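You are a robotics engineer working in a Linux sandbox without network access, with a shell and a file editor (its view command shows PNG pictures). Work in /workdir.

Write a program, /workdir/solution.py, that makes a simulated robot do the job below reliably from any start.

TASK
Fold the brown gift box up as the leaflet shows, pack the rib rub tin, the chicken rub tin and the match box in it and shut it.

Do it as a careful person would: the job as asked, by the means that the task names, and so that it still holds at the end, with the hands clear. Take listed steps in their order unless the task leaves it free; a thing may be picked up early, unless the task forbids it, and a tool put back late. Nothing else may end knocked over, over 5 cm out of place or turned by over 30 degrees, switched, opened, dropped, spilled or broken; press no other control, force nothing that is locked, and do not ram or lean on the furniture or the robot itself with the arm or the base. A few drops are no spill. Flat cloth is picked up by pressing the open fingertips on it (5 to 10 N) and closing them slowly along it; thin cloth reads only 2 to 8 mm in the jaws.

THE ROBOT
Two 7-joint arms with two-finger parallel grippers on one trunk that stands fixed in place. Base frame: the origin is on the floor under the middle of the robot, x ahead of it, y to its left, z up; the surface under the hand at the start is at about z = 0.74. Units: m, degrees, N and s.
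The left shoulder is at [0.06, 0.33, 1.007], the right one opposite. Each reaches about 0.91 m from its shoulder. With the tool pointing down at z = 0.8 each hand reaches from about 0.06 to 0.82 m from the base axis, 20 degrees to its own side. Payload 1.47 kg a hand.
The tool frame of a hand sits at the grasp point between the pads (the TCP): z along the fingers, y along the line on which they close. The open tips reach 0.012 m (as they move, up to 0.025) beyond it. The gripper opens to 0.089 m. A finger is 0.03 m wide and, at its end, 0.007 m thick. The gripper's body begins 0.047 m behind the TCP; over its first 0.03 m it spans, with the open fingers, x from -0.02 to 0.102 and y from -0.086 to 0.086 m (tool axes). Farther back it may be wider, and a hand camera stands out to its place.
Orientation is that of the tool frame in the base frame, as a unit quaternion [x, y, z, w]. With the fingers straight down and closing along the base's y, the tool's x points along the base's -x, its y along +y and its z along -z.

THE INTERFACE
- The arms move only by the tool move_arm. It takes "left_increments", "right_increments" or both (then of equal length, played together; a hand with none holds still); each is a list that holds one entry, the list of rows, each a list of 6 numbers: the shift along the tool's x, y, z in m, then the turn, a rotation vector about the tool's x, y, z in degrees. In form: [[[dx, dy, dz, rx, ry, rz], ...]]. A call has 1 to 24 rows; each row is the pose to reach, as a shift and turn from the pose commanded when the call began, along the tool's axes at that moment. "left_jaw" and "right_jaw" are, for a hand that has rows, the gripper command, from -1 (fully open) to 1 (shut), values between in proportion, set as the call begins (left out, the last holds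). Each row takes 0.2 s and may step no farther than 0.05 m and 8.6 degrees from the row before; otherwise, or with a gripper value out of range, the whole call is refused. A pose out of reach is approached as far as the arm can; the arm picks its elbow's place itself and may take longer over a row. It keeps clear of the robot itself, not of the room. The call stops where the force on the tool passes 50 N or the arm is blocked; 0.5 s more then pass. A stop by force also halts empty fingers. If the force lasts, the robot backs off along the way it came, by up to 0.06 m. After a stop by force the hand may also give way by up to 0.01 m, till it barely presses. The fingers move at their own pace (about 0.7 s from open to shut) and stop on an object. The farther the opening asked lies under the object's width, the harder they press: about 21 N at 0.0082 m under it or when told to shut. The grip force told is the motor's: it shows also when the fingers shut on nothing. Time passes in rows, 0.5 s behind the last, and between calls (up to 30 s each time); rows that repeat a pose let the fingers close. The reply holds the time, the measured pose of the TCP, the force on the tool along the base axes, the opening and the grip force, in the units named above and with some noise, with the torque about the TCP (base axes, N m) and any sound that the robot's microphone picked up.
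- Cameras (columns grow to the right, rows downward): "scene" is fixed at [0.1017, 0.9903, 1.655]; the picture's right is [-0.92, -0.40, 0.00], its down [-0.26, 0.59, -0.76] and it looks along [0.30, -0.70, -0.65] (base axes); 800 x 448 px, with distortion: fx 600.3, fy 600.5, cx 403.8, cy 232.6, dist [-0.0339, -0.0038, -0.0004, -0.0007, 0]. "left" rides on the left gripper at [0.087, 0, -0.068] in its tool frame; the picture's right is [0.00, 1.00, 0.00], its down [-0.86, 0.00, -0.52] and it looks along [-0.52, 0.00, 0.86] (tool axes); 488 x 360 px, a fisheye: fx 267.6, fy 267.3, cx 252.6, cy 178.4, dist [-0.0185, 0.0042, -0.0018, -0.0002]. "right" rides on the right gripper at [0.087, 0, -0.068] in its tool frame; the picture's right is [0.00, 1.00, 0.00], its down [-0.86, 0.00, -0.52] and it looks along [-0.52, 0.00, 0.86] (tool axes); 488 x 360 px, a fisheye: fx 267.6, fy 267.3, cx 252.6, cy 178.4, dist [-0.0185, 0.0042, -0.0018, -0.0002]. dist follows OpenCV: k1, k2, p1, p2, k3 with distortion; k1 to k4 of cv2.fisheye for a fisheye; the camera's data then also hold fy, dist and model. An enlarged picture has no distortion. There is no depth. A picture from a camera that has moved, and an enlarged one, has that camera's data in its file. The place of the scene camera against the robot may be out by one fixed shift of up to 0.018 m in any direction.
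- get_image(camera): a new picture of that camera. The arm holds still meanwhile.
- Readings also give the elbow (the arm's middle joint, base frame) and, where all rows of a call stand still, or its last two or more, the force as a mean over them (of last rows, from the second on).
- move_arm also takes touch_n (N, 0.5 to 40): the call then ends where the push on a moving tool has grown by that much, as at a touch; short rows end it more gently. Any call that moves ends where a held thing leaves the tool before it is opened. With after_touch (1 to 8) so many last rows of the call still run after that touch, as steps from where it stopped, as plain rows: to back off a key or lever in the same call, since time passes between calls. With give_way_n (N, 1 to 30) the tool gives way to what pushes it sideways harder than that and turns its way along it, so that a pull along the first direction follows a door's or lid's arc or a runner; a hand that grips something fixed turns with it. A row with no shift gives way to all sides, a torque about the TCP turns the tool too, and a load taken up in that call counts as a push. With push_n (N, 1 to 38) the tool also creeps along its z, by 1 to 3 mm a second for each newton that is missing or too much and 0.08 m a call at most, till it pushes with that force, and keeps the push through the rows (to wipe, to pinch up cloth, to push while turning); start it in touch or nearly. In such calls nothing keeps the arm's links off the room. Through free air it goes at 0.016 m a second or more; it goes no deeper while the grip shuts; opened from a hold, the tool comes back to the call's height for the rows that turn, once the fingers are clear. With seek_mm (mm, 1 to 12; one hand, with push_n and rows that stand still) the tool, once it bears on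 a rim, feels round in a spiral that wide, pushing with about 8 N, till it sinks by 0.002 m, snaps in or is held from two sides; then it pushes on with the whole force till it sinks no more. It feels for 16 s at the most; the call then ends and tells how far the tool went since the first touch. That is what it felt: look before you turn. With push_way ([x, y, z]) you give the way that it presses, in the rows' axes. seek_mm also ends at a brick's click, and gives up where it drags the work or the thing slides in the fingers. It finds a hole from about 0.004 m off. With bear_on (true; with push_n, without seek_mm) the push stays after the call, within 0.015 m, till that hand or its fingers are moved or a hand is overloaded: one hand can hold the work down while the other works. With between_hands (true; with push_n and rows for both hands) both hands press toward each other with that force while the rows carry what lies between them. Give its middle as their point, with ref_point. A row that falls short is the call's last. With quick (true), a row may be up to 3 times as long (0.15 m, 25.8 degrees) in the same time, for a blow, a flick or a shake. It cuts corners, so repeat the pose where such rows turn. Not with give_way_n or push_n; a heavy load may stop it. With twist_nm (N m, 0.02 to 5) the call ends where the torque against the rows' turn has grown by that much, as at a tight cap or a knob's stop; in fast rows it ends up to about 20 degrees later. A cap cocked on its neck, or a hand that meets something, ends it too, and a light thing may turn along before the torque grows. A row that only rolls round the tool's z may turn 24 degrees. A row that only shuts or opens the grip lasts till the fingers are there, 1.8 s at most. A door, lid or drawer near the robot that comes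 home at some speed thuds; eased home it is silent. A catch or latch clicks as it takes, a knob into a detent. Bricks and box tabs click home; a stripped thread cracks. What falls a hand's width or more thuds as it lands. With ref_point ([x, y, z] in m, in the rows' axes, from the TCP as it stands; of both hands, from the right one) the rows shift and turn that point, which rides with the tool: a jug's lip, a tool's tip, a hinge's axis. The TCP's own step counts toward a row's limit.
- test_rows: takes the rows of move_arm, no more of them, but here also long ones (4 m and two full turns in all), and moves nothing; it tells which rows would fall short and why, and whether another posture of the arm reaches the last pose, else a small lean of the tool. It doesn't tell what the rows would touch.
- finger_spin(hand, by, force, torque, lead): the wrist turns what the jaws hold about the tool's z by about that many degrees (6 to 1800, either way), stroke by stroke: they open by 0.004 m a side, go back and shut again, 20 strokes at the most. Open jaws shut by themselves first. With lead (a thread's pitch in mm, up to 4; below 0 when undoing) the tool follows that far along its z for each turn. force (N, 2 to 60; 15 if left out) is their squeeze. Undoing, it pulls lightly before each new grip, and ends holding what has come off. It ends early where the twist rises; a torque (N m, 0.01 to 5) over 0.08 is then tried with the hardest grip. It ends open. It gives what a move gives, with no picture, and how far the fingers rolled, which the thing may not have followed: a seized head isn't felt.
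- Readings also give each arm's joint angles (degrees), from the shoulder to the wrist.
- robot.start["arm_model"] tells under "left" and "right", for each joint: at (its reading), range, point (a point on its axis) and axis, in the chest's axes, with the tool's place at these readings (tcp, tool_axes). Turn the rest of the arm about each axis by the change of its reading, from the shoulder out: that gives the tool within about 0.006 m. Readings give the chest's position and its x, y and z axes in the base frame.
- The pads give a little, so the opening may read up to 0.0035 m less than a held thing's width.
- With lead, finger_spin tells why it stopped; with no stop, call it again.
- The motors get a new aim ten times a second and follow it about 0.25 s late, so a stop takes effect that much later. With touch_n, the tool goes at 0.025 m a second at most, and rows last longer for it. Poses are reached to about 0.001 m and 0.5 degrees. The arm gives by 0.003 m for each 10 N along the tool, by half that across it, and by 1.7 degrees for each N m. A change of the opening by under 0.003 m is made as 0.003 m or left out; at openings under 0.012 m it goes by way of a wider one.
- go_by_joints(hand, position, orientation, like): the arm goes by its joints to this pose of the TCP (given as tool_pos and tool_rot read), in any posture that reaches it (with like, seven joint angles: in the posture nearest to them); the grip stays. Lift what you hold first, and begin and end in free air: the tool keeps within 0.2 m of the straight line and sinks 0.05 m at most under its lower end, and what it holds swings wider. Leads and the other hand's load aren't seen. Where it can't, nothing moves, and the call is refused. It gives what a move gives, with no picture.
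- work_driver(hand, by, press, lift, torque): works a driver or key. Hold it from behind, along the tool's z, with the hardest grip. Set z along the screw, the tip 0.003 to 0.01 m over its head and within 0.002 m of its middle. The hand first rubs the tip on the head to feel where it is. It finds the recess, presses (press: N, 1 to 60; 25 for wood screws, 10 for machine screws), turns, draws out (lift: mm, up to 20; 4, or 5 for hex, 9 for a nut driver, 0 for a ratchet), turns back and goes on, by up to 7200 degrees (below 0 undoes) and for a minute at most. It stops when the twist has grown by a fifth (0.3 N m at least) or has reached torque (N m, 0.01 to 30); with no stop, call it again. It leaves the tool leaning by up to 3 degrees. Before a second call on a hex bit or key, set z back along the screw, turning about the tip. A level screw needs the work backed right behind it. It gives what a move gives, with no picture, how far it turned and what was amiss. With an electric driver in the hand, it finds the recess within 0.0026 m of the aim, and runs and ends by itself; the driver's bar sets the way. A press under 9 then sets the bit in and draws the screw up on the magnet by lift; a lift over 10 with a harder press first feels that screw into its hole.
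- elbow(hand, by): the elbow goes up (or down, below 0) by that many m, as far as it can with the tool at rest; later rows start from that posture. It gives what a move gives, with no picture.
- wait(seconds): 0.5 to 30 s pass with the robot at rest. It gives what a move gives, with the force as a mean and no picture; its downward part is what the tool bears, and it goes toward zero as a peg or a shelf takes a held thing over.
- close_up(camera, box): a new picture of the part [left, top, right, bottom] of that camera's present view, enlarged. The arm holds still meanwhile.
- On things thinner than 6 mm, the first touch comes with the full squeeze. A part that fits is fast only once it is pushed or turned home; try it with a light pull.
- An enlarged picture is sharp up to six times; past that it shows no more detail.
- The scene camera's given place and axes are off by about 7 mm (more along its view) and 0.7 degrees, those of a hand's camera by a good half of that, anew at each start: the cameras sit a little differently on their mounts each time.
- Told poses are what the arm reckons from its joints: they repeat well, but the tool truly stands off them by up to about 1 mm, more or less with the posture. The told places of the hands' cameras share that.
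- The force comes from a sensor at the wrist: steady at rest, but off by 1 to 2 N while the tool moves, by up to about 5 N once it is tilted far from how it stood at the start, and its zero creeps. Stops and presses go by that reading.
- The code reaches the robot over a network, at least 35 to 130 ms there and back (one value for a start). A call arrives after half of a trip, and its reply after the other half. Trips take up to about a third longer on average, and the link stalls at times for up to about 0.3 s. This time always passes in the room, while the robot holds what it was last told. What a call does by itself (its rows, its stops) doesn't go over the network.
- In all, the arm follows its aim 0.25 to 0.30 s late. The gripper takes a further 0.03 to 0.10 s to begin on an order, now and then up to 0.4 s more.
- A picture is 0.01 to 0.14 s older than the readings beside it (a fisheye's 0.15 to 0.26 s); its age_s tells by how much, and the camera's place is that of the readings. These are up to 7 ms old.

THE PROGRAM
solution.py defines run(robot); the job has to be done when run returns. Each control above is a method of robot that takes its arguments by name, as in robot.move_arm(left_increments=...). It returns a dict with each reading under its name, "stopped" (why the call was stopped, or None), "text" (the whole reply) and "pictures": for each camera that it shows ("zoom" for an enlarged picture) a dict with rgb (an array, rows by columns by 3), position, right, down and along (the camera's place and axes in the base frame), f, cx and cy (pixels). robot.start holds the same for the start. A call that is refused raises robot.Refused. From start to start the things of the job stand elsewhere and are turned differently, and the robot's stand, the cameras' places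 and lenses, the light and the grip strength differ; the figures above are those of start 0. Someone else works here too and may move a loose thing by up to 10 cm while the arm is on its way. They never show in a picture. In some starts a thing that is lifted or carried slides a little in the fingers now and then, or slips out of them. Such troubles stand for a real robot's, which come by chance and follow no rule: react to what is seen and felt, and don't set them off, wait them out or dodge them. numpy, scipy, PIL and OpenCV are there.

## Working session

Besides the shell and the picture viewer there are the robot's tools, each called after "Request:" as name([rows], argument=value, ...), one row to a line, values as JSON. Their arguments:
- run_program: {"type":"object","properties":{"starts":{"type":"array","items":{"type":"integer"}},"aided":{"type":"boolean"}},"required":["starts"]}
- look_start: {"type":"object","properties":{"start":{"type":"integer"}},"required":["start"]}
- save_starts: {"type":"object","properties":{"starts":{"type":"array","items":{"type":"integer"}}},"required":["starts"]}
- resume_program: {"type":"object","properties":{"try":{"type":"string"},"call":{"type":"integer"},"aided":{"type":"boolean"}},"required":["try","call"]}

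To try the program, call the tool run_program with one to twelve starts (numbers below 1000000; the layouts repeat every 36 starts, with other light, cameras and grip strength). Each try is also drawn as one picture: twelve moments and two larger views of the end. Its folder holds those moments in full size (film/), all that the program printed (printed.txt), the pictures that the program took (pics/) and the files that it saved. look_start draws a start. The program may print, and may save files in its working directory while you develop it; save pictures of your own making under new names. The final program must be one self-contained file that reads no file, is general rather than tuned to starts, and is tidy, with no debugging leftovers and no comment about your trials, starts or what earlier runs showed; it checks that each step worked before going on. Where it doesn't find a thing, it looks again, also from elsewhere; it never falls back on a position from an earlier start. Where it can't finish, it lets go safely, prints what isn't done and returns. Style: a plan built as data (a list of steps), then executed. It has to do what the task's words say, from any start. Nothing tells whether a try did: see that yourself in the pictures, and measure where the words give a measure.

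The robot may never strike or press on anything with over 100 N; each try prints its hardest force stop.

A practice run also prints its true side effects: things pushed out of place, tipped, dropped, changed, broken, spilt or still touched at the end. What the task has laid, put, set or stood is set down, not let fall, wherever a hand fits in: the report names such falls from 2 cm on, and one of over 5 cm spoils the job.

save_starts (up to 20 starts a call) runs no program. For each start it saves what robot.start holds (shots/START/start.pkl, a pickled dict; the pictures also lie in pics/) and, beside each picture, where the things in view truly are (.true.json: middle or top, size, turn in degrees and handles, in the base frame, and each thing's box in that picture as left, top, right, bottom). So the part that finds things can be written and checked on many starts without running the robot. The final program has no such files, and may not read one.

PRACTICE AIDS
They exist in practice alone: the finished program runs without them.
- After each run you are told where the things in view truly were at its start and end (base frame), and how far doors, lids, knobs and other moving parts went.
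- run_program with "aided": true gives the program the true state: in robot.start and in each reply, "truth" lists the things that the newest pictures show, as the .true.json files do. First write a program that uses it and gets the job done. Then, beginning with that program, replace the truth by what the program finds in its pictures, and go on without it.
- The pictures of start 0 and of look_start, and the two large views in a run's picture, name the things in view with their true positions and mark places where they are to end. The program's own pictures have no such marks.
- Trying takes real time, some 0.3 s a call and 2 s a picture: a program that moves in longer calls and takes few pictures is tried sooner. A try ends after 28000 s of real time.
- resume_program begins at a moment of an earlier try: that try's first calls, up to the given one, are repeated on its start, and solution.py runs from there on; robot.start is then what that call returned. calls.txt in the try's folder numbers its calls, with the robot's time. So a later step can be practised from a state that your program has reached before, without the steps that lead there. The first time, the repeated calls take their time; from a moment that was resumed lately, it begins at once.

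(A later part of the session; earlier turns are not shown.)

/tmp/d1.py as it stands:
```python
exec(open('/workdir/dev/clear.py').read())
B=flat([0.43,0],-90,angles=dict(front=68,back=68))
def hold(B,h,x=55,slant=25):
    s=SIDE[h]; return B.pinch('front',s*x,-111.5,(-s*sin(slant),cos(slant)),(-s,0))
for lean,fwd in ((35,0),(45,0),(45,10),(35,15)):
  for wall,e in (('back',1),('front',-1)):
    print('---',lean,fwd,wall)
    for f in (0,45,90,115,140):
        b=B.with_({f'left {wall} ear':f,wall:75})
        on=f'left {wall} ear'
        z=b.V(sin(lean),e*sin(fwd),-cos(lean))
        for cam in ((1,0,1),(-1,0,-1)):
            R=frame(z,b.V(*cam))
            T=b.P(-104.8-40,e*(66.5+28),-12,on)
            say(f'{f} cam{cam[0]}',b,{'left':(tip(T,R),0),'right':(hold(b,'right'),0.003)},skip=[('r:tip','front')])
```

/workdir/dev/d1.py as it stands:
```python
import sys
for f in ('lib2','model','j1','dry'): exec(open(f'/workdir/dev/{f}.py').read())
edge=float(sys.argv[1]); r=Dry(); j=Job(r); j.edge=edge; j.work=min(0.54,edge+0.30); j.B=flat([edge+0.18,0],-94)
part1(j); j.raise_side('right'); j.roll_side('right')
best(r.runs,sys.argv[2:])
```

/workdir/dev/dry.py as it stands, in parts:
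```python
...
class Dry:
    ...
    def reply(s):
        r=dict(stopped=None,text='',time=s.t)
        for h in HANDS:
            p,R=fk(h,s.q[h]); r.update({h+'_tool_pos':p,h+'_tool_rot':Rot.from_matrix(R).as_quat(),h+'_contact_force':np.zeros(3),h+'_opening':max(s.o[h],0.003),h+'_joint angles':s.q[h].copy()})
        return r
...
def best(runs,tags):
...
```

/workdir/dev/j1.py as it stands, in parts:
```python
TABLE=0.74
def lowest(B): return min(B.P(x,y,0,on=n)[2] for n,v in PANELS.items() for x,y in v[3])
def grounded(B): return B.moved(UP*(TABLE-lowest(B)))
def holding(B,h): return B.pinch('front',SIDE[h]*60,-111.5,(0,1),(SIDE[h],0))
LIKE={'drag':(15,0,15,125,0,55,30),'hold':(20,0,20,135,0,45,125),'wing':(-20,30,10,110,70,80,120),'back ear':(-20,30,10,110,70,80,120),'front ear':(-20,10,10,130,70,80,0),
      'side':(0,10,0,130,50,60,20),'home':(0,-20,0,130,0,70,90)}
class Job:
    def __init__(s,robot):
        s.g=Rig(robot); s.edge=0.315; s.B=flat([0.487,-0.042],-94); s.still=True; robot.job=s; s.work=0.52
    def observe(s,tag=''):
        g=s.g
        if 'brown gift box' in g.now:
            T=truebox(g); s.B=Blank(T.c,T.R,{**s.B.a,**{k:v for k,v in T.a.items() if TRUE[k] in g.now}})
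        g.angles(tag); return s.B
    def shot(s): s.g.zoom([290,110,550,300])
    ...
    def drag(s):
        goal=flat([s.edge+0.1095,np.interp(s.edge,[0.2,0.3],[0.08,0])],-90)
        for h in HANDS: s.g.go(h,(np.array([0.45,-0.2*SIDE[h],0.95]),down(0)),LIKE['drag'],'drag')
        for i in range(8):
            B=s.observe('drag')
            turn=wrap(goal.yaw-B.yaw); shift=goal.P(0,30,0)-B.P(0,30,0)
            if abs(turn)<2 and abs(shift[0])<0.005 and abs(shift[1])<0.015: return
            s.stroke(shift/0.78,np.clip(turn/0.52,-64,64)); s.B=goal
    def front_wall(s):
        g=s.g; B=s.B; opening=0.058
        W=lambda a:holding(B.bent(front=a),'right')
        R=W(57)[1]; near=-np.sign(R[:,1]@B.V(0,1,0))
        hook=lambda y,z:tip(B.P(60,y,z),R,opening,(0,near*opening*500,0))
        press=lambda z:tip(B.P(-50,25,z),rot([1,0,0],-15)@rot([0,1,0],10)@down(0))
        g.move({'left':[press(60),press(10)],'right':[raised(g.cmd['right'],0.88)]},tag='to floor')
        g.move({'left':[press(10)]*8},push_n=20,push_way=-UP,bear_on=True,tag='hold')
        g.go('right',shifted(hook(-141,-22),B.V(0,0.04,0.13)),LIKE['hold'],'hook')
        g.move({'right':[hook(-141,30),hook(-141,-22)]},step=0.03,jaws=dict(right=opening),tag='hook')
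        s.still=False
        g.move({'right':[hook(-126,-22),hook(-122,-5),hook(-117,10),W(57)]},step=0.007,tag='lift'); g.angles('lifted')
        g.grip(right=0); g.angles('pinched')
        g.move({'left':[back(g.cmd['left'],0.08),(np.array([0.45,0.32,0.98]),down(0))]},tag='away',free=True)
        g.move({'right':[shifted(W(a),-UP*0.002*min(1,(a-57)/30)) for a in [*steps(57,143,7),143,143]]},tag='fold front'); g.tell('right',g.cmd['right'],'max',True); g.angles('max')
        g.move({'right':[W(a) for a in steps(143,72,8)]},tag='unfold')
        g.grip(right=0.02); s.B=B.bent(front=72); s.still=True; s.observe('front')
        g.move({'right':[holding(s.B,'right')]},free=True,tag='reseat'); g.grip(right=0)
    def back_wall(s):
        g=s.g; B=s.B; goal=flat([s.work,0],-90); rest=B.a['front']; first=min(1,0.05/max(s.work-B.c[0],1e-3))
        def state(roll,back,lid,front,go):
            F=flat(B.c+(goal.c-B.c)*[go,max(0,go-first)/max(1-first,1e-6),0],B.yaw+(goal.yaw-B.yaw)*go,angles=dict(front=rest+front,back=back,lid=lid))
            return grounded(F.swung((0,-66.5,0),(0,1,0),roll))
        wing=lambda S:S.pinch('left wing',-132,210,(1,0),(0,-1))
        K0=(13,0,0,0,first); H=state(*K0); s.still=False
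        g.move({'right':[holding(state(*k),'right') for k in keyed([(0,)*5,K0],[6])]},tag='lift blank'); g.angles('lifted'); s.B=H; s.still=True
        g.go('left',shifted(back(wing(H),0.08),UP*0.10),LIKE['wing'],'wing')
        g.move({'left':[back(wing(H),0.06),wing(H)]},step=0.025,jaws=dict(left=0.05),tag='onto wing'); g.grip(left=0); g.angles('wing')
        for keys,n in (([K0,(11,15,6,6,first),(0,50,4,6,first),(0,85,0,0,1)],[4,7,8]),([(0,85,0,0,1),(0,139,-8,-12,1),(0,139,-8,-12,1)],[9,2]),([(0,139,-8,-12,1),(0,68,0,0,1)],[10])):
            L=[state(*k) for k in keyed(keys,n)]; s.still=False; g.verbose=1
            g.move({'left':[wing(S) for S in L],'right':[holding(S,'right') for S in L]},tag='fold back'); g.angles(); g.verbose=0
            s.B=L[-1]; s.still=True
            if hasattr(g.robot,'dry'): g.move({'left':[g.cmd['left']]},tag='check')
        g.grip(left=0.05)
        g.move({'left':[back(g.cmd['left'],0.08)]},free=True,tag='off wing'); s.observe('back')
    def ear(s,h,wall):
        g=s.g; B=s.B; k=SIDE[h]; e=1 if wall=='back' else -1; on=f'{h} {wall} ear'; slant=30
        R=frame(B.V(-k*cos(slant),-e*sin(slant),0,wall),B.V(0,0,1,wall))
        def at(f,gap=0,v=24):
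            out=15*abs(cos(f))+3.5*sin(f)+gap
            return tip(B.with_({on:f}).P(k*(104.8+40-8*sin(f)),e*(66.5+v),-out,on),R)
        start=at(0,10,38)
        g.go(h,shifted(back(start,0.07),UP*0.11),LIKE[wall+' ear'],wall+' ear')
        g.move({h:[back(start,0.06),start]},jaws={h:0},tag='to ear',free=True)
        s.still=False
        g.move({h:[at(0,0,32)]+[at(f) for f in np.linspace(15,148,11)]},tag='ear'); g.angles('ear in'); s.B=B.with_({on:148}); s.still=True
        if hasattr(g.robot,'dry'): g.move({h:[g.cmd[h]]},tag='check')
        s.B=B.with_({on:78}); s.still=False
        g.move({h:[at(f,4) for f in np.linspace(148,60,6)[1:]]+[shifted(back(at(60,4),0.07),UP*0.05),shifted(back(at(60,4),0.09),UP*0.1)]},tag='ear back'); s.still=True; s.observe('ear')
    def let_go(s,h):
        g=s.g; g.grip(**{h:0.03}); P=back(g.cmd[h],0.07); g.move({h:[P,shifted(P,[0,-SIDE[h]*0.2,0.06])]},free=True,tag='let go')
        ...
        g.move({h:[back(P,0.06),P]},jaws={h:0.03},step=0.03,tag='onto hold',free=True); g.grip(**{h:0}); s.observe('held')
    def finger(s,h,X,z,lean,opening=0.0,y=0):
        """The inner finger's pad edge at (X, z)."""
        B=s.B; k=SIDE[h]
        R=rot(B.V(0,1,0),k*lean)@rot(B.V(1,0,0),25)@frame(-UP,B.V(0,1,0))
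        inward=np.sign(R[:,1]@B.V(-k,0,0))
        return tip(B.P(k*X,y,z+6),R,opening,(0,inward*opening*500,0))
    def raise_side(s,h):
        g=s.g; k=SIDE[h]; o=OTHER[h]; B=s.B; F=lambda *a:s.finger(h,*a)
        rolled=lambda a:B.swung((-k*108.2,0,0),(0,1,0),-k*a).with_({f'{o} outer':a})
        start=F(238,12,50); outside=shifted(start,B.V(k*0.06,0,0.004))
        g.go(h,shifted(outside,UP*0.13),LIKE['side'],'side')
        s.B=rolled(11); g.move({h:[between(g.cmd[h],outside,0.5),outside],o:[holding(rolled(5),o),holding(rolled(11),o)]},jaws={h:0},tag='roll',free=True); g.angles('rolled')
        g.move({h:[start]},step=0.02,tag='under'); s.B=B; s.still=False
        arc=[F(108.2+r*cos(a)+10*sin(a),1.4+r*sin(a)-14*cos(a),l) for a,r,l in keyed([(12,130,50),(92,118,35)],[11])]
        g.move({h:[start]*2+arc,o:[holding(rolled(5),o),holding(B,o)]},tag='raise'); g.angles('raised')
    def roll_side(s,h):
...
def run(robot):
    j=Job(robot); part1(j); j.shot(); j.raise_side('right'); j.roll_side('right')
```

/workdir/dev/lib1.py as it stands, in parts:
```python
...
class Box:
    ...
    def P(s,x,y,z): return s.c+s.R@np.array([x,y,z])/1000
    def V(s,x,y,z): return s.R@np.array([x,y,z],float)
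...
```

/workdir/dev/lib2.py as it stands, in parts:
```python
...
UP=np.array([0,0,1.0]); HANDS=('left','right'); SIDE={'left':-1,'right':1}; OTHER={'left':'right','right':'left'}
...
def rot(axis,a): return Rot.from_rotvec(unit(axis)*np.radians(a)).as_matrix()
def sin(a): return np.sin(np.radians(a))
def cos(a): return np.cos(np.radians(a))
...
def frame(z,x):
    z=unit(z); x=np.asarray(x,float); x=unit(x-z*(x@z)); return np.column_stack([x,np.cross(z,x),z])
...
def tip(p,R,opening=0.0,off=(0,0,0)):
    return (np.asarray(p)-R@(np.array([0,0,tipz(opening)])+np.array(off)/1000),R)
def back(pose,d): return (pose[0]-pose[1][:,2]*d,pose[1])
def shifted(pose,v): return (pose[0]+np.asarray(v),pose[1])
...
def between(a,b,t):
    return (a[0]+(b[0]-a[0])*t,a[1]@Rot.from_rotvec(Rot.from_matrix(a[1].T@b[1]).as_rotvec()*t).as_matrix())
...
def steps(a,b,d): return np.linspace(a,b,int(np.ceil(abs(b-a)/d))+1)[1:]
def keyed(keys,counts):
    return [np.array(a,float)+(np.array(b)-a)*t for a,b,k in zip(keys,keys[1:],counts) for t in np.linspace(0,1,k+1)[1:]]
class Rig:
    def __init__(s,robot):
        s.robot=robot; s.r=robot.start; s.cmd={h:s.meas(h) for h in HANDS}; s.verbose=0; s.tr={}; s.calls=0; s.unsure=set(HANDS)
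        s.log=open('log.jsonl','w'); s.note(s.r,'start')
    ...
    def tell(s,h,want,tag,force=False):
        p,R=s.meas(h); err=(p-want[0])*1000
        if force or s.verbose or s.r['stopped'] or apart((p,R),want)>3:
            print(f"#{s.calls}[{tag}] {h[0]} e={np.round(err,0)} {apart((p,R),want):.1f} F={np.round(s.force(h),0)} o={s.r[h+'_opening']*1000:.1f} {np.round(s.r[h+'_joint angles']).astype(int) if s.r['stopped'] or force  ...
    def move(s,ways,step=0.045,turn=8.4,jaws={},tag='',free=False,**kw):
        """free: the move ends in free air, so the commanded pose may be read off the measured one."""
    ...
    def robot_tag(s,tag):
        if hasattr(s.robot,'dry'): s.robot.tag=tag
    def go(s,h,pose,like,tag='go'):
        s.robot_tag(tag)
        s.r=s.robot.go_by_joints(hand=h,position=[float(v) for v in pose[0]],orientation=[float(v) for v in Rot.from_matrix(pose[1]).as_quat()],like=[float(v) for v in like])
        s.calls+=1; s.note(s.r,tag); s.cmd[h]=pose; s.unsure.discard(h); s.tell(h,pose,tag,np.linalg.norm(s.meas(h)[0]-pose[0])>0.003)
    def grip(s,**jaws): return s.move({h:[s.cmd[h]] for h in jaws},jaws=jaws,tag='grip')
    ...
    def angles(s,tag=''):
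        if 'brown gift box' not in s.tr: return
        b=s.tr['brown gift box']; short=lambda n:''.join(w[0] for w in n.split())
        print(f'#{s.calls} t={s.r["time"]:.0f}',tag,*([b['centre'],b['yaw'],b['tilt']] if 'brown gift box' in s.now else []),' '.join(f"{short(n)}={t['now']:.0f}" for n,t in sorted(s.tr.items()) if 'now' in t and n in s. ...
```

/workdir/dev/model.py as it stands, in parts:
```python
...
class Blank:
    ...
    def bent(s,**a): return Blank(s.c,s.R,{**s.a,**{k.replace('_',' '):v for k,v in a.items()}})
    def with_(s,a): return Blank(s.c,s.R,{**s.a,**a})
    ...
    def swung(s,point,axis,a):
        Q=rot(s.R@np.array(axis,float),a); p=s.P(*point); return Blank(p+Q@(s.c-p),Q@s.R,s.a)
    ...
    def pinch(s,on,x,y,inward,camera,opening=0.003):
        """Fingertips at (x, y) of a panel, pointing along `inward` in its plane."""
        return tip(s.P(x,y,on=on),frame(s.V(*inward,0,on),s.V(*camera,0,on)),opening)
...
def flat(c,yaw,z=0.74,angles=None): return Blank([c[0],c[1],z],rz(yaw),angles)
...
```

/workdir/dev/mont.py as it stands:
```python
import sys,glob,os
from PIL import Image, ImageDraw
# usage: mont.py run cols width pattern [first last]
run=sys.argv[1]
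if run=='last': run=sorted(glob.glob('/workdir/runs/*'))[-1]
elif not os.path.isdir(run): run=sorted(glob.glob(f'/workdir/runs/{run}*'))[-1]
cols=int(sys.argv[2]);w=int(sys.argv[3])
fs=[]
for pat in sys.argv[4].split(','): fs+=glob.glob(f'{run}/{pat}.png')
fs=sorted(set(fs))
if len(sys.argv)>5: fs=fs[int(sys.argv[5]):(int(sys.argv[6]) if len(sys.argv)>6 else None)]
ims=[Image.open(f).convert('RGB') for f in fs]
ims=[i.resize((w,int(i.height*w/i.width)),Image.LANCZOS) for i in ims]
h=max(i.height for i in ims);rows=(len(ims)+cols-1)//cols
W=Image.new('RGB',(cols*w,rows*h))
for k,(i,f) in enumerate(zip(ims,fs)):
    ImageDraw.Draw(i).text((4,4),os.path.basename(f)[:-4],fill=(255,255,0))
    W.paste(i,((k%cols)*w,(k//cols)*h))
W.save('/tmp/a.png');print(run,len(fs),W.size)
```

```bash
cd /workdir && python3 - <<'E'
s=open('dev/j1.py').read()
s=s.replace("B.pinch('front',SIDE[h]*60,-111.5,(0,1),(SIDE[h],0))","B.pinch('front',SIDE[h]*HOLD,-111.5,(0,1),(-SIDE[h],0))")
s=s.replace("TABLE=0.74","TABLE=0.74; HOLD=72; SWING=20")
s=s.replace("tip(B.P(60,y,z),R","tip(B.P(HOLD,y,z),R")
s=s.replace("'hold':(20,0,20,135,0,45,125)","'hook':(35,0,35,150,-60,35,30),'hold':(30,0,20,135,-20,35,-30)")
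s=s.replace("LIKE['hold'],'hook'","LIKE['hook'],'hook'")
s=s.replace("np.interp(s.edge,[0.2,0.3],[0.08,0])","np.interp(s.edge,[0.2,0.38],[0.12,0.06])")
s=s.replace("slant=30\n        R=frame(B.V(-k*cos(slant),-e*sin(slant),0,wall),B.V(0,0,1,wall))","slant=25\n        R=frame(B.V(-k*cos(slant),-e*sin(slant),0,wall),B.V(0,-e*0.35*(e>0),1,wall))")
s=s.replace("def finger(s,h,X,z,lean,opening=0.0,y=0)","def finger(s,h,X,z,lean,opening=0.0,y=-35)").replace("rot(B.V(1,0,0),25)@frame(-UP,B.V(0,1,0))","rot(B.V(1,0,0),10)@frame(-UP,B.V(0,1,0))").replace("B.P(k*X,y,z+6)","B.P(k*X,y,z+2.5)")
s=s.replace("    def raise_side(s,h):\n        g=s.g; k=SIDE[h]; o=OTHER[h]; B=s.B;","""    def swing(s,h,yaw):
        B=s.B; L=[B.swung((0,0,0),(0,0,1),a) for a in steps(0,yaw-B.yaw,7)]; s.still=False
        s.g.move({h:[holding(S,h) for S in L]},tag='swing'); s.B=L[-1]; s.still=True; s.observe('swung')
    def raise_side(s,h):
        g=s.g; k=SIDE[h]; o=OTHER[h]; s.swing(o,-90+k*SWING); B=s.B;""")
open('dev/j1.py','w').write(s)
s=open('dev/d1.py').read().replace("min(0.54,edge+0.30)","min(0.55,edge+0.31)"); open('dev/d1.py','w').write(s)
E
cd /tmp; python3 /workdir/dev/d1.py 0.2 hook | grep -v '^#' | sed -n '7,200p' | grep -vE ' (check|ear back|to ear|reseat|off wing) +[lr][^ ]*( [-0-9,]*\]?)* *$' | cut -c1-170; python3 /workdir/dev/d1.py 0.38 | grep -E '!|=' | grep -v table | cut -c1-170
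```

```text
   19 up           l[0, -26, 6, 171, 29, 37, -19] !J4:-1 r[40, 7, 13, 141, 21, 21, 33] 
   20 to floor     l[7, 0, 15, 155, 33, 34, -9] !J4:4 r[39, -2, 12, 139, 18, 33, 37] l:tip-~table=6 l:tip+~table=7
   22 hold         l[7, 0, 15, 155, 33, 34, -9] !J4:15 l:tip-~table=6 l:tip+~table=7
   24 hook         r[42, -7, 38, 143, -42, 44, 21] l:tip-~table=6 l:tip+~table=7
   26 hook         r[47, 19, 38, 141, -72, 47, 55] r:tip-~table=-25 r:link~table=3 l:tip-~table=6 l:tip+~table=7
   29 lift         r[42, 9, 39, 143, -63, 44, 43] r:tip-~table=-25 r:link~table=3 l:tip-~table=6 l:tip+~table=7
   32 away         l[-7, -16, 8, 131, 2, 65, -1] 
   35 fold front   r[11, 50, 37, 97, 9, 80, -47] 
   38 unfold       r[34, 5, 38, 144, -39, 33, 15] 
   42 lift blank   r[30, -7, 31, 153, -24, 14, -4] 
   45 wing         l[-31, 34, 3, 96, 60, 101, 134] 
   48 onto wing    l[-25, 42, 6, 103, 64, 88, 124] 
   53 fold back    l[-26, 45, 21, 104, 73, 84, 41] r[22, 6, 14, 144, -39, 19, -19] 
   56 fold back    l[-32, 38, 23, 126, 72, 82, -20] r[28, 6, 9, 146, -79, 19, 22] 
   57 check        l[-32, 38, 23, 126, 72, 82, -20] r:body~flap=1 l:cam~left inner=8
   60 fold back    l[-23, 51, 20, 93, 73, 84, 62] r[22, 6, 14, 144, -39, 19, -19] 
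   65 back ear     l[-16, 42, 5, 83, 56, 91, 147] 
   69 ear          l[-7, 44, 10, 104, 65, 70, 132] 
   78 front ear    l[-24, -8, 4, 152, 67, 78, -74] 
   82 ear          l[-10, 26, 16, 137, 92, 57, -90] 
   87              l[-23, -6, 4, 142, 66, 81, -65] 
   90 let go       r[18, -36, -8, 160, -13, 39, -70] !J4:10 
   92 hold         l[29, -30, 0, 154, -13, 41, -52] 
   94 onto hold    l[25, 6, 10, 144, -38, 19, -20] 
   97 front ear    r[-24, -8, 4, 152, 67, 78, -74] 
  102 ear          r[-10, 26, 16, 137, 92, 57, -90] 
  110 back ear     r[-16, 42, 5, 83, 56, 91, 147] 
  115 ear          r[-7, 44, 10, 104, 65, 70, 132] 
  119 swing        l[33, 9, 12, 137, -37, 31, 6] 
  124 side         r[-20, 28, 4, 98, 44, 82, -50] 
  125 roll         l[30, 4, 8, 147, -45, 14, 12] r[-19, 42, 4, 99, 46, 71, -59] l:link~front=7
  127 under        r[-15, 38, 6, 108, 50, 65, -60] r:link~right inner=2 r:tip+~table=8
  130 raise        l[33, 9, 12, 137, -37, 31, 6] r[-1, 10, 12, 125, 46, 50, -38] 
  131 upright      l[21, 14, 17, 129, -5, 39, -29] 
  133 over         r[3, 12, 13, 127, 45, 41, -36] 
  134 over         r[4, 16, 14, 128, 47, 37, -38] 
  135 roll         r[9, 16, 13, 129, 38, 30, -30] 
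  136 roll         r[15, 16, 9, 131, 27, 25, -19] 
  137 roll         r[20, 16, 4, 131, 16, 23, -9] 
  138 roll         r[26, 16, -1, 132, 6, 23, 0] 
  139 roll         r[30, 16, -4, 131, 0, 23, 7] 
  140 clamp        r[30, 16, -4, 131, 0, 23, 7] 
hook right
   J4:15 [121, -7, -40, 142, -51, 51, 27] -> [70, -59, -52, 155, -60, 65, -35] elbow y 0.13..0.57 z>1.18
   J4:15 [-9, -86, 83, 140, 64, 64, -56] -> [-50, -64, 55, 155, 58, 64, -123] elbow y 0.06..0.27 z>0.99
   J2:14 [-10, -96, 81, 140, 70, 72, -59] -> [-58, -74, 58, 154, 65, 74, -128] elbow y 0.05..0.27 z>0.94
   J4:14 [-7, -77, 84, 141, 58, 57, -52] -> [-42, -55, 51, 156, 50, 55, -117] elbow y 0.07..0.26 z>1.04
   J4:12 [81, -6, -1, 143, -47, 47, 24] -> [49, -44, -37, 158, -42, 48, -48] elbow y 0.17..0.48 z>1.19
   J4:12 [72, -6, 9, 143, -46, 47, 24] -> [41, -40, -30, 158, -34, 45, -54] elbow y 0.19..0.45 z>1.19
#15[max] r e=[ 0. -0. -0.] 0.0 F=[0. 0. 0.] o=3.0 [ 15  75  32  41  -2 113 -53]
   45 wing         l[-20, 74, 11, 30, 63, 101, 163] !J7:12 
   47 onto wing    l[-14, 76, 10, 43, 64, 89, 151] !J7:14 
#24[fold back] l e=[-0. -0. -0.] 0.0 F=[0. 0. 0.] o=3.0 
#24[fold back] r e=[ 0. -0. -0.] 0.0 F=[0. 0. 0.] o=3.0 
#26[fold back] l e=[-0.  0. -0.] 0.0 F=[0. 0. 0.] o=3.0 
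#26[fold back] r e=[ 0. -0. -0.] 0.0 F=[0. 0. 0.] o=3.0 
   57 check        l[-33, 43, 26, 118, 70, 80, -15] r:body~flap=1 l:cam~left inner=8
#28[fold back] l e=[-0. -0. -0.] 0.0 F=[0. 0. 0.] o=3.0 
#28[fold back] r e=[ 0. -0. -0.] 0.0 F=[0. 0. 0.] o=3.0 
  125 roll         l[32, 8, 3, 142, -41, 14, 5] r[-19, 48, 6, 88, 44, 73, -54] l:link~front=7
#63[upright] l e=[-0. -0. -0.] 0.0 F=[0. 0. 0.] o=3.0 
#64[over] r e=[-0.  0. -0.] 0.0 F=[0. 0. 0.] o=60.0 
#65[over] r e=[-0.  0. -0.] 0.0 F=[0. 0. 0.] o=60.0 
#66[roll] r e=[-0.  0. -0.] 0.0 F=[0. 0. 0.] o=60.0 
#67[roll] r e=[-0.  0. -0.] 0.0 F=[0. 0. 0.] o=48.0 
#68[roll] r e=[-0.  0. -0.] 0.0 F=[0. 0. 0.] o=36.0 
#69[roll] r e=[-0.  0. -0.] 0.0 F=[0. 0. 0.] o=25.0 
#70[roll] r e=[-0.  0. -0.] 0.0 F=[0. 0. 0.] o=16.0 
#71[clamp] r e=[-0.  0. -0.] 0.0 F=[0. 0. 0.] o=3.0 
```

```bash
cd /workdir && python3 - <<'E'
s=open('dev/j1.py').read()
s=s.replace("""first=min(1,0.05/max(s.work-B.c[0],1e-3))
        def state(roll,back,lid,front,go):
            F=flat(B.c+(goal.c-B.c)*[go,max(0,go-first)/max(1-first,1e-6),0],B.yaw+(goal.yaw-B.yaw)*go,angles=dict(front=rest+front,back=back,lid=lid))""",
"""first=0.5
        via=[np.clip(0.44,s.edge+0.09,s.edge+0.16),B.c[1]]
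        def state(roll,back,lid,front,go):
            F=flat([np.interp(go,[0,0.5,1],[B.c[i],via[i],goal.c[i]]) for i in (0,1)],B.yaw+(goal.yaw-B.yaw)*go,angles=dict(front=rest+front,back=back,lid=lid))""")
s=s.replace("s.work=0.52","s.work=0.55").replace("(0,139,-8,-12,1),(0,139,-8,-12,1)],[9,2]),([(0,139,-8,-12,1)","(0,138,-9,-14,1),(0,138,-9,-14,1)],[9,2]),([(0,138,-9,-14,1)")
s=s.replace("j.shot(); j.raise_side('right'); j.roll_side('right')","j.shot(); j.raise_side('right'); j.roll_side('right')")
open('dev/j1.py','w').write(s)
E
cat dev/lib2.py dev/model.py dev/j1.py > solution.py; cd /tmp;  python3 /workdir/dev/d1.py 0.315 | grep -v '^#' | grep -E '!|=' | grep -v table | cut -c1-170
```

```text
  125 roll         l[32, 8, 3, 142, -41, 14, 5] r[-19, 48, 6, 88, 44, 73, -54] l:link~front=7
```

Request:
run_program(starts=[12], aided=true)

```text
start 12: the program ran to its end; ended at 156 s after 71 calls; force stops 1, the hardest at 50 N; side effects: rub box front is still touched; rub box right side is still touched; rub box right inner is still touched; picture: runs/023_start12/film.png
truly, at the start (base frame, m): brown gift box middle [0.487, -0.042, 0.741], turned -94.0 degrees; rib rub tin middle [0.479, -0.463, 0.748], turned 100.0 degrees; brown gift box inside top [0.491, -0.043, 0.743], turned -94.0 degrees; chicken rub tin middle [0.592, -0.363, 0.748], turned 80.0 degrees; match box middle [0.486, 0.392, 0.748], turned 79.0 degrees; brown gift box left outer wall middle [0.498, 0.102, 0.741], turned to 0.0 degrees (shut 90.0, open 0.0); brown gift box left front ear middle [0.396, 0.1, 0.741], turned to -0.0 degrees (shut 90.0, open 0.0); brown gift box left wall top middle [0.501, 0.142, 0.741], turned to 0.0 degrees (shut 90.0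, open 0.0); brown gift box left inner wall middle [0.504, 0.181, 0.741], turned to 0.0 degrees (shut 90.0, open 0.0); brown gift box left back ear middle [0.599, 0.084, 0.741], turned to 0.0 degrees (shut 90.0, open 0.0); brown gift box front wall middle [0.384, -0.034, 0.741], turned to 0.0 degrees (shut 90.0, open 0.0); brown gift box back wall middle [0.59, -0.05, 0.741], turned to -0.0 degrees (shut 90.0, open 0.0); brown gift box right inner wall middle [0.47, -0.266, 0.741], turned to 0.0 degrees (shut 90.0, open 0.0); brown gift box right front ear middle [0.375, -0.169, 0.741], turned to -0.0 degrees (shut 90.0, open 0.0); brown gift box left lid wing middle [0.701, 0.066, 0.741], turned to 0.0 degrees (shut 90.0, open 0.0); brown gift box right wall top middle [0.473, -0.227, 0.741], turned to 0.0 degrees (shut 90.0, open 0.0)
truly, at the end (base frame, m): brown gift box middle [0.549, -0.001, 0.742], turned -70.0 degrees; rib rub tin middle [0.479, -0.463, 0.748], turned 100.0 degrees; brown gift box inside top [0.553, 0.001, 0.743], turned -70.0 degrees; chicken rub tin middle [0.581, -0.359, 0.748], turned 92.0 degrees; match box middle [0.485, 0.405, 0.748], turned 79.0 degrees; brown gift box right wall top middle [0.586, -0.103, 0.818], turned to 12.4 degrees (shut 90.0, open 0.0); brown gift box right front ear middle [0.551, -0.112, 0.776], turned to 89.6 degrees (shut 90.0, open 0.0); brown gift box right inner wall middle [0.573, -0.068, 0.82], turned to 80.7 degrees (shut 90.0, open 0.0); brown gift box right outer wall middle [0.586, -0.103, 0.778], turned to 89.4 degrees (shut 90.0, open 0.0); brown gift box left front ear middle [0.476, 0.093, 0.777], turned to 75.1 degrees (shut 90.0, open 0.0); brown gift box front wall middle [0.487, -0.023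, 0.778], turned to 90.6 degrees (shut 90.0, open 0.0); brown gift box right back ear middle [0.637, -0.076, 0.787], turned to 99.4 degrees (shut 90.0, open 0.0); brown gift box left outer wall middle [0.5, 0.136, 0.742], turned to 0.3 degrees (shut 90.0, open 0.0); brown gift box left back ear middle [0.565, 0.126, 0.786], turned to 73.1 degrees (shut 90.0, open 0.0); brown gift box left wall top middle [0.487, 0.173, 0.742], turned to 0.6 degrees (shut 90.0, open 0.0); brown gift box back wall middle [0.628, 0.028, 0.774], turned to 61.5 degrees (shut 90.0, open 0.0)
truly, parts that move: brown gift box left outer wall turns from 90 (shut) to 0 (open) degrees: 0 at the start, 0 to 10.7 on the way, 0.3 at the end; brown gift box left front ear turns from 90 (shut) to 0 (open) degrees: -0 at the start, -7.5 to 142.9 on the way, 75.1 at the end; brown gift box left wall top turns from 90 (shut) to 0 (open) degrees: 0 at the start, 0 to 0.9 on the way, 0.6 at the end; brown gift box left inner wall turns from 90 (shut) to 0 (open) degrees: 0 at the start, 0 to 0.2 on the way, 0.2 at the end; brown gift box left back ear turns from 90 (shut) to 0 (open) degrees: 0 at the start, 0 to 135.9 on the way, 73.1 at the end; brown gift box front wall turns from 90 (shut) to 0 (open) degrees: 0 at the start, 0 to 141.3 on the way, 90.6 at the end; brown gift box back wall turns from 90 (shut) to 0 (open) degrees: -0 at the start, -0 to 62.5 on the way, 61.5 at the end; brown gift box right inner wall turns from 90 (shut) to 0 (open) degrees: 0 at the start, 0 to 80.7 on the way, 80.7 at the end
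, 0.742] -90.0 0 bw=56 fw=71 lbe=73 lfe=75
#50 t=112 ear in [0.549, 0.0, 0.741] -90.0 0 bw=57 fw=71 lbe=73 lfe=75 rfe=144
#52 t=116 ear [0.549, 0.0, 0.742] -90.0 0 bw=57 fw=71 lbe=73 lfe=75 rfe=76
#54[to ear] r e=[  5. -11.   7.] 0.2 F=[1. 2. 4.] o=0.0 [ -2  70  -8  58  68  96 154]in row 5 (right hand): the force on the tool passed its limit at 50 N (the re
#55 t=126 ear in [0.55, 0.001, 0.742] -89.0 0 bw=57 fw=71 lfe=75 l=2 rbe=138 rfe=76
#57 t=130 ear [0.549, 0.0, 0.742] -90.0 0 bw=54 fw=71 lbe=73 lfe=75 rbe=72 rfe=76
#58 t=131 swung [0.549, 0.0, 0.742] -70.0 0 bw=54 fw=71 lbe=73 lfe=75 rbe=72 rfe=76
#60 t=137 rolled [0.548, 0.002, 0.762] -71.0 11 bw=54 fw=71 lbe=73 lfe=75 low=11 rfe=76
#62 t=141 raised [0.549, 0.0, 0.742] -70.0 0 fw=71 lbe=73 lfe=75 rbe=87 rfe=88 riw=6 row=86 rwt=6
#63[upright] l e=[-0. -0.  0.] 0.3 F=[-0.  1.  1.] o=2.9 
#63 t=143 upright [0.549, 0.0, 0.742] -70.0 0 bw=55 fw=91 lbe=73 lfe=75 rbe=88 rfe=90 riw=4 row=87 rwt=5
#64[over] r e=[ 0. -0.  0.] 0.2 F=[ 1. -1.  2.] o=59.5 
#64 t=144 60 [0.549, 0.0, 0.742] -70.0 0 bw=55 fw=91 lbe=73 lfe=75 rbe=98 rfe=90 riw=14 row=90 rwt=39
#65[over] r e=[1. 2. 8.] 1.0 F=[-2. -2. 17.] o=62.4 [-38  34  57 122   8  31 -12]
#65 t=146 90 [0.549, 0.001, 0.741] -70.0 0 bw=57 fw=91 lbe=73 lfe=75 rbe=101 rfe=95 riw=53 row=90 rwt=26
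#66[roll] r e=[1. 1. 3.] 0.1 F=[2. 0. 5.] o=64.0 
#66 t=148 66,60 [0.548, -0.001, 0.742] -71.0 0 bw=58 fw=91 lbe=73 lfe=75 rbe=90 rfe=89 riw=59 row=81 rwt=27
#67[roll] r e=[0. 5. 8.] 0.7 F=[-0. -1.  5.] o=53.6 [-20  26  42 123  -5  27   2]in row 2 (right hand): the held thing left the tool; the commanded pose is no
#67 t=150 78,45 [0.548, 0.0, 0.742] -71.0 0 bw=58 fw=91 lbe=73 lfe=75 rbe=91 rfe=89 riw=59 row=82 rwt=27
#68[roll] r e=[ 1.  8. 12.] 1.5 F=[-6.  4. 24.] o=43.2 [-14  24  36 123 -11  26   8]
#68 t=151 88,37 [0.549, -0.001, 0.742] -70.0 0 bw=59 fw=91 lbe=73 lfe=75 rbe=95 rfe=90 riw=76 row=87 rwt=12
#69[roll] r e=[ 1.  9. 13.] 1.6 F=[-8.  5. 26.] o=40.8 [ -7  23  31 123 -16  27  14]
#69 t=153 95,34 [0.549, -0.001, 0.741] -70.0 0 bw=60 fw=91 lbe=73 lfe=75 rbe=98 rfe=90 riw=78 row=89 rwt=12
#70[roll] r e=[ 1.  8. 12.] 1.3 F=[-6.  4. 24.] o=39.3 [ -3  22  28 122 -20  28  19]
#70 t=154 98,34 [0.549, -0.001, 0.742] -70.0 0 bw=61 fw=91 lbe=73 lfe=75 rbe=100 rfe=90 riw=80 row=90 rwt=12
#71[clamp] r e=[ 1.  7. 12.] 1.3 F=[-7.  2. 25.] o=38.7 [ -3  22  27 122 -21  28  19]
#71 t=156 clamp [0.549, -0.001, 0.742] -70.0 0 bw=62 fw=91 lbe=73 lfe=75 rbe=99 rfe=90 riw=81 row=89 rwt=12
```

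```bash
cd /workdir; head -34 runs/023_start12/printed.txt | cut -c1-150; python3 dev/mont.py 023 3 520 'pics/*zoom'
```

```text
#2 t=8 drag [0.487, -0.042, 0.741] -94.0 0 
#7[up] l e=[ -1. -10.  -4.] 0.1 F=[-0. -1. -0.] o=0.0 [ -4   0  15 148  28  33 -13]
#7 t=19 drag [0.429, 0.089, 0.742] -88.0 0 
#12 t=30 lifted [0.434, 0.088, 0.749] -88.0 6 bw=6 fw=14
#13[grip] r e=[3. 4. 3.] 1.4 F=[ 1.  2. -2.] o=4.4 [ 43   8  16 143 -75  31  33]
#13 t=31 pinched [0.436, 0.085, 0.743] -86.0 1 fw=52
#15[fold front] r e=[2. 0. 6.] 0.5 F=[-1. -4. 15.] o=3.2 [ 18  61  24  65   7 101 -55]
#15[max] r e=[2. 0. 6.] 0.5 F=[-1. -4. 15.] o=3.2 [ 18  61  24  65   7 101 -55]
#15 t=37 max [0.429, 0.077, 0.741] -88.0 0 fw=141 lfe=-8 rfe=-8
#17 t=42 front [0.43, 0.076, 0.742] -89.0 0 fw=71
#20 t=46 lifted [0.439, 0.077, 0.796] -89.0 14 fw=67 riw=2 row=2 rwt=2
#23 t=53 wing [0.44, 0.076, 0.8] -89.0 13 fw=71
#24[fold back] l e=[1. 2. 1.] 0.8 F=[ 2. -0.  1.] o=3.2 
#24[fold back] r e=[-2.  0.  0.] 0.8 F=[-4. -1.  2.] o=3.2 
#24 t=57  [0.546, 0.001, 0.742] -89.0 1 fw=73 l=8
#26[fold back] l e=[ 0. -0.  3.] 1.2 F=[-2. -1.  7.] o=3.2 
#26[fold back] r e=[ 0. -0.  0.] 0.1 F=[-1. -0. -0.] o=3.2 
#26 t=61  [0.549, 0.0, 0.742] -90.0 0 fw=58 l=-3
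#28[fold back] l e=[0. 0. 0.] 0.4 F=[-1. -2.  2.] o=2.9 
#28[fold back] r e=[-1. -0.  0.] 0.1 F=[-1.  1.  0.] o=3.2 
#28 t=65  [0.549, 0.0, 0.742] -90.0 0 fw=71
#31 t=69 back [0.549, 0.0, 0.742] -90.0 0 bw=62 fw=72
#34 t=76 ear in [0.551, -0.002, 0.742] -91.0 0 bw=59 fw=71 lbe=136 l=2
#36 t=81 ear [0.55, 0.0, 0.742] -90.0 0 bw=56 fw=71 lbe=74
#39 t=91 ear in [0.549, 0.0, 0.742] -90.0 0 bw=56 fw=71 lbe=73 lfe=143
#41 t=94 ear [0.549, 0.0, 0.742] -90.0 0 bw=56 fw=71 lfe=76
#44 t=99 free [0.549, 0.0, 0.741] -90.0 0 lbe=73 lfe=75
#47 t=104 held [0.549, 0.0, 0.742] -90.0 0 bw=56 fw=71 lbe=73 lfe=75
#50 t=112 ear in [0.549, 0.0, 0.741] -90.0 0 bw=57 fw=71 lbe=73 lfe=75 rfe=144
#52 t=116 ear [0.549, 0.0, 0.742] -90.0 0 bw=57 fw=71 lbe=73 lfe=75 rfe=76
#54[to ear] r e=[  5. -11.   7.] 0.2 F=[1. 2. 4.] o=0.0 [ -2  70  -8  58  68  96 154]in row 5 (right hand): the force on the tool passed its limit at 
#55 t=126 ear in [0.55, 0.001, 0.742] -89.0 0 bw=57 fw=71 lfe=75 l=2 rbe=138 rfe=76
#57 t=130 ear [0.549, 0.0, 0.742] -90.0 0 bw=54 fw=71 lbe=73 lfe=75 rbe=72 rfe=76
#58 t=131 swung [0.549, 0.0, 0.742] -70.0 0 bw=54 fw=71 lbe=73 lfe=75 rbe=72 rfe=76Traceback (most recent call last):
  File "/workdir/dev/mont.py", line 14, in <module>
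    h=max(i.height for i in ims);rows=(len(ims)+cols-1)//cols
ValueError: max() iterable argument is empty
```

View /tmp/a.png

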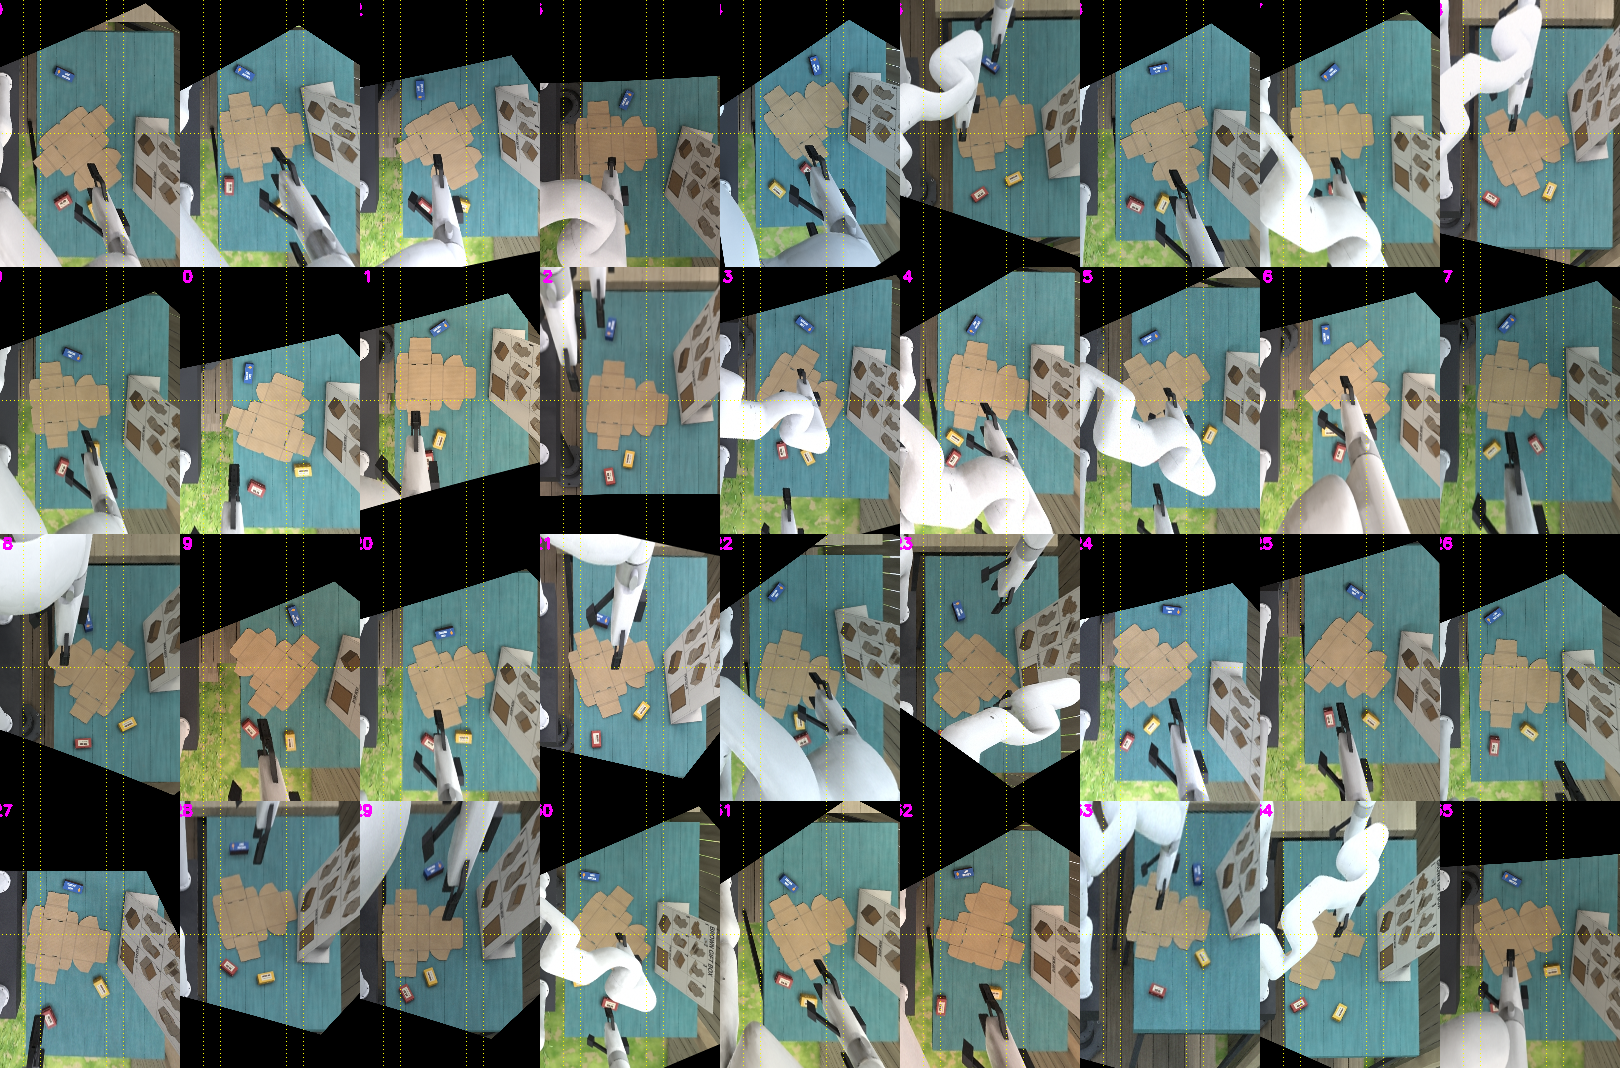

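```bash
cd /workdir && sed -i "s/hasattr(s.robot,'dry')/s.dry/; s/s.robot=robot; s.r=robot.start;/s.robot=robot; s.dry=type(robot).__name__=='Dry'; s.r=robot.start;/" dev/lib2.py && sed -i "s/hasattr(g.robot,'dry')/g.dry/; s/s.still=True; robot.job=s;/s.still=True;/" dev/j1.py && sed -i 's/j=Job(r);/j=Job(r); r.job=j;/' dev/d1.py && sed -i 's/^run=sys.argv\[1\]/run=sys.argv[1]\nif os.path.exists("\/tmp\/a.png"): os.remove("\/tmp\/a.png")/' dev/mont.py
cat > dev/t1.py <<'E'
LIKE['lid']=(-20,30,10,110,70,80,-130)
def lidhold(B,h): return B.pinch('lid',SIDE[h]*86,157,(-SIDE[h],0),(0,1))
def testA(s):
    g=s.g; h,o='right','left'; k=1
    s.swing(o,-90+SWING); B=s.B
    g.move({o:[holding(B.bent(front=a),o) for a in steps(B.a['front'],93,6)]},tag='upright'); g.angles('upright')
    g.move({o:[holding(B.bent(front=a),o) for a in (88,84,82)]},tag='upright')
    s.B=B.bent(front=80); s.let_go(o); B=s.observe('released')
    P=lidhold(B,o)
    g.go(o,shifted(back(P,0.11),UP*0.08),LIKE['lid'],'lid')
    g.move({o:[back(P,0.08),P]},step=0.025,jaws={o:0.04},tag='onto lid'); g.grip(left=0); B=s.observe('lid')
    F=lambda *a:s.finger(h,*a)
    rolled=lambda a:B.swung((-k*108.2,0,0),(0,1,0),-k*a).with_({f'{o} outer':a})
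    start=F(238,12,50); outside=shifted(start,B.V(k*0.06,0,0.004))
    g.go(h,shifted(outside,UP*0.13),LIKE['side'],'side')
    s.B=rolled(11); g.move({h:[between(g.cmd[h],outside,0.5),outside],o:[lidhold(rolled(5),o),lidhold(rolled(11),o)]},jaws={h:0},tag='roll',free=True); g.angles('rolled')
    g.move({h:[start]},step=0.02,tag='under'); s.B=B; s.still=False
    arc=[F(108.2+r*cos(a)+10*sin(a),1.4+r*sin(a)-14*cos(a),l) for a,r,l in keyed([(12,130,50),(92,118,35)],[11])]
    press=-UP*0.003
    g.move({h:[start]*2+arc,o:[lidhold(rolled(5),o),shifted(lidhold(B,o),press)]},tag='raise'); g.angles('raised'); g.verbose=1
    g.move({o:[shifted(lidhold(B.bent(back=a,lid=0),o),press) for a in steps(B.a['back'],91,6)]},tag='upright'); s.B=B.bent(back=91); g.angles('upright'); s.shot()
    s.still=True
    g.move({h:[F(92,120,33,0.06),F(73,104,30,0.06)]},step=0.012,jaws={h:0.06},tag='over'); g.angles('60')
    g.move({h:[F(62,79,30,0.06)]},step=0.008,tag='over'); g.angles('90'); s.shot()
    for now,X,z,lean in ((0.06,66,60,22),(0.048,78,45,14),(0.036,88,37,8),(0.025,95,34,3),(0.016,98,34,0)):
        g.move({h:[F(X,z,lean,now)]},step=0.007,jaws={h:now},tag='roll'); g.angles(f'{X},{z}')
        if X==78: s.shot()
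    g.move({h:[F(100,34,0,0.0096)]*3},jaws={h:0},tag='clamp'); g.angles('clamp'); s.shot(); g.verbose=0
def run(robot):
    j=Job(robot); j.B=flat([0.549,0],-90,angles={'front':71,'back':55,'left front ear':75,'left back ear':73,'right front ear':76,'right back ear':72}); j.observe(); j.g.cmd['left']=holding(j.B.bent(front=72),'left') if 0 else j.g.cmd['left']; testA(j)
E
cat > dev/d2.py <<'E'
import sys,json
for f in ('lib2','model','j1','t1','dry'): exec(open(f'/workdir/dev/{f}.py').read())
L=[json.loads(l) for l in open(sys.argv[1])]; r0=L[int(sys.argv[2])]['r']
r=Dry({h:np.array(r0[h+'_joint angles']) for h in HANDS}); r.o={h:r0[h+'_opening'] for h in HANDS}; r.start=r.reply()
_i=Job.__init__
def init(s,robot): _i(s,robot); robot.job=s
Job.__init__=init
run(r); best(r.runs,sys.argv[3:])
E
cat dev/lib2.py dev/model.py dev/j1.py dev/t1.py > solution.py; cd /tmp; python3 /workdir/dev/d2.py /workdir/runs/023_start12/log.jsonl 57 | grep -v '^#' | cut -c1-190
```

```text
    1 swing        l[37, 13, 5, 132, -37, 30, 3] 
    3 upright      l[21, 19, 13, 120, -3, 43, -34] 
    4 upright      l[29, 15, 10, 128, -17, 34, -19] 
    7 let go       l[18, -17, -2, 141, -7, 50, -50] 
    9 lid          l[-28, 32, 10, 120, 88, 85, -117] 
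   11 onto lid     l[-18, 48, 15, 110, 97, 75, -124] l:body~left wing=2 l:cam~left wing=4
   17 side         r[-20, 35, 6, 88, 43, 83, -46] l:link~left wing=-1 l:body~left wing=2 l:cam~left wing=4
   18 roll         l[-22, 56, 16, 107, 96, 86, -128] r[-19, 48, 6, 88, 44, 73, -54] l:j6~table=-33 l:hand~table=-31 l:wrist~table=-19 l:block~table=-17 l:body~table=-14
   20 under        r[-16, 43, 8, 98, 48, 66, -55] l:j6~table=-33 l:hand~table=-31 l:wrist~table=-19 l:block~table=-17 l:body~table=-14
   23 raise        l[-18, 48, 15, 110, 97, 75, -125] r[-1, 17, 11, 116, 44, 52, -36] 
   25 upright      l[-18, 40, 16, 122, 101, 76, -165] !J7:10 
   26 over         r[3, 18, 12, 119, 41, 43, -34] l:link~left wing=-1 l:cam~left wing=3 l:body~left wing=3 r:cam~right wing=4
   28 over         r[4, 21, 13, 120, 43, 39, -36] l:link~left wing=-1 r:cam~right wing=1 l:cam~left wing=3 l:body~left wing=3
   29 roll         r[9, 21, 10, 121, 35, 33, -29] l:link~left wing=-1 r:cam~right wing=2 l:cam~left wing=3 l:body~left wing=3
   30 roll         r[15, 21, 6, 122, 25, 29, -19] l:link~left wing=-1 r:cam~right wing=2 l:cam~left wing=3 l:body~left wing=3
   31 roll         r[21, 21, 1, 123, 16, 27, -11] l:link~left wing=-1 r:cam~right wing=2 l:cam~left wing=3 l:body~left wing=3
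   31 roll         r[27, 21, -3, 123, 8, 26, -3] l:link~left wing=-1 r:cam~right wing=2 l:cam~left wing=3 l:body~left wing=3 r:cam~lid=7
   32 roll         r[30, 21, -6, 123, 3, 26, 2] l:link~left wing=-1 r:link~right front ear=1 r:cam~right wing=2 l:cam~left wing=3 l:body~left wing=3
   33 clamp        r[30, 21, -6, 123, 3, 26, 2] r:link~right front ear=-3 l:link~left wing=-1 r:cam~right wing=2 l:cam~left wing=3 l:body~left wing=3
```

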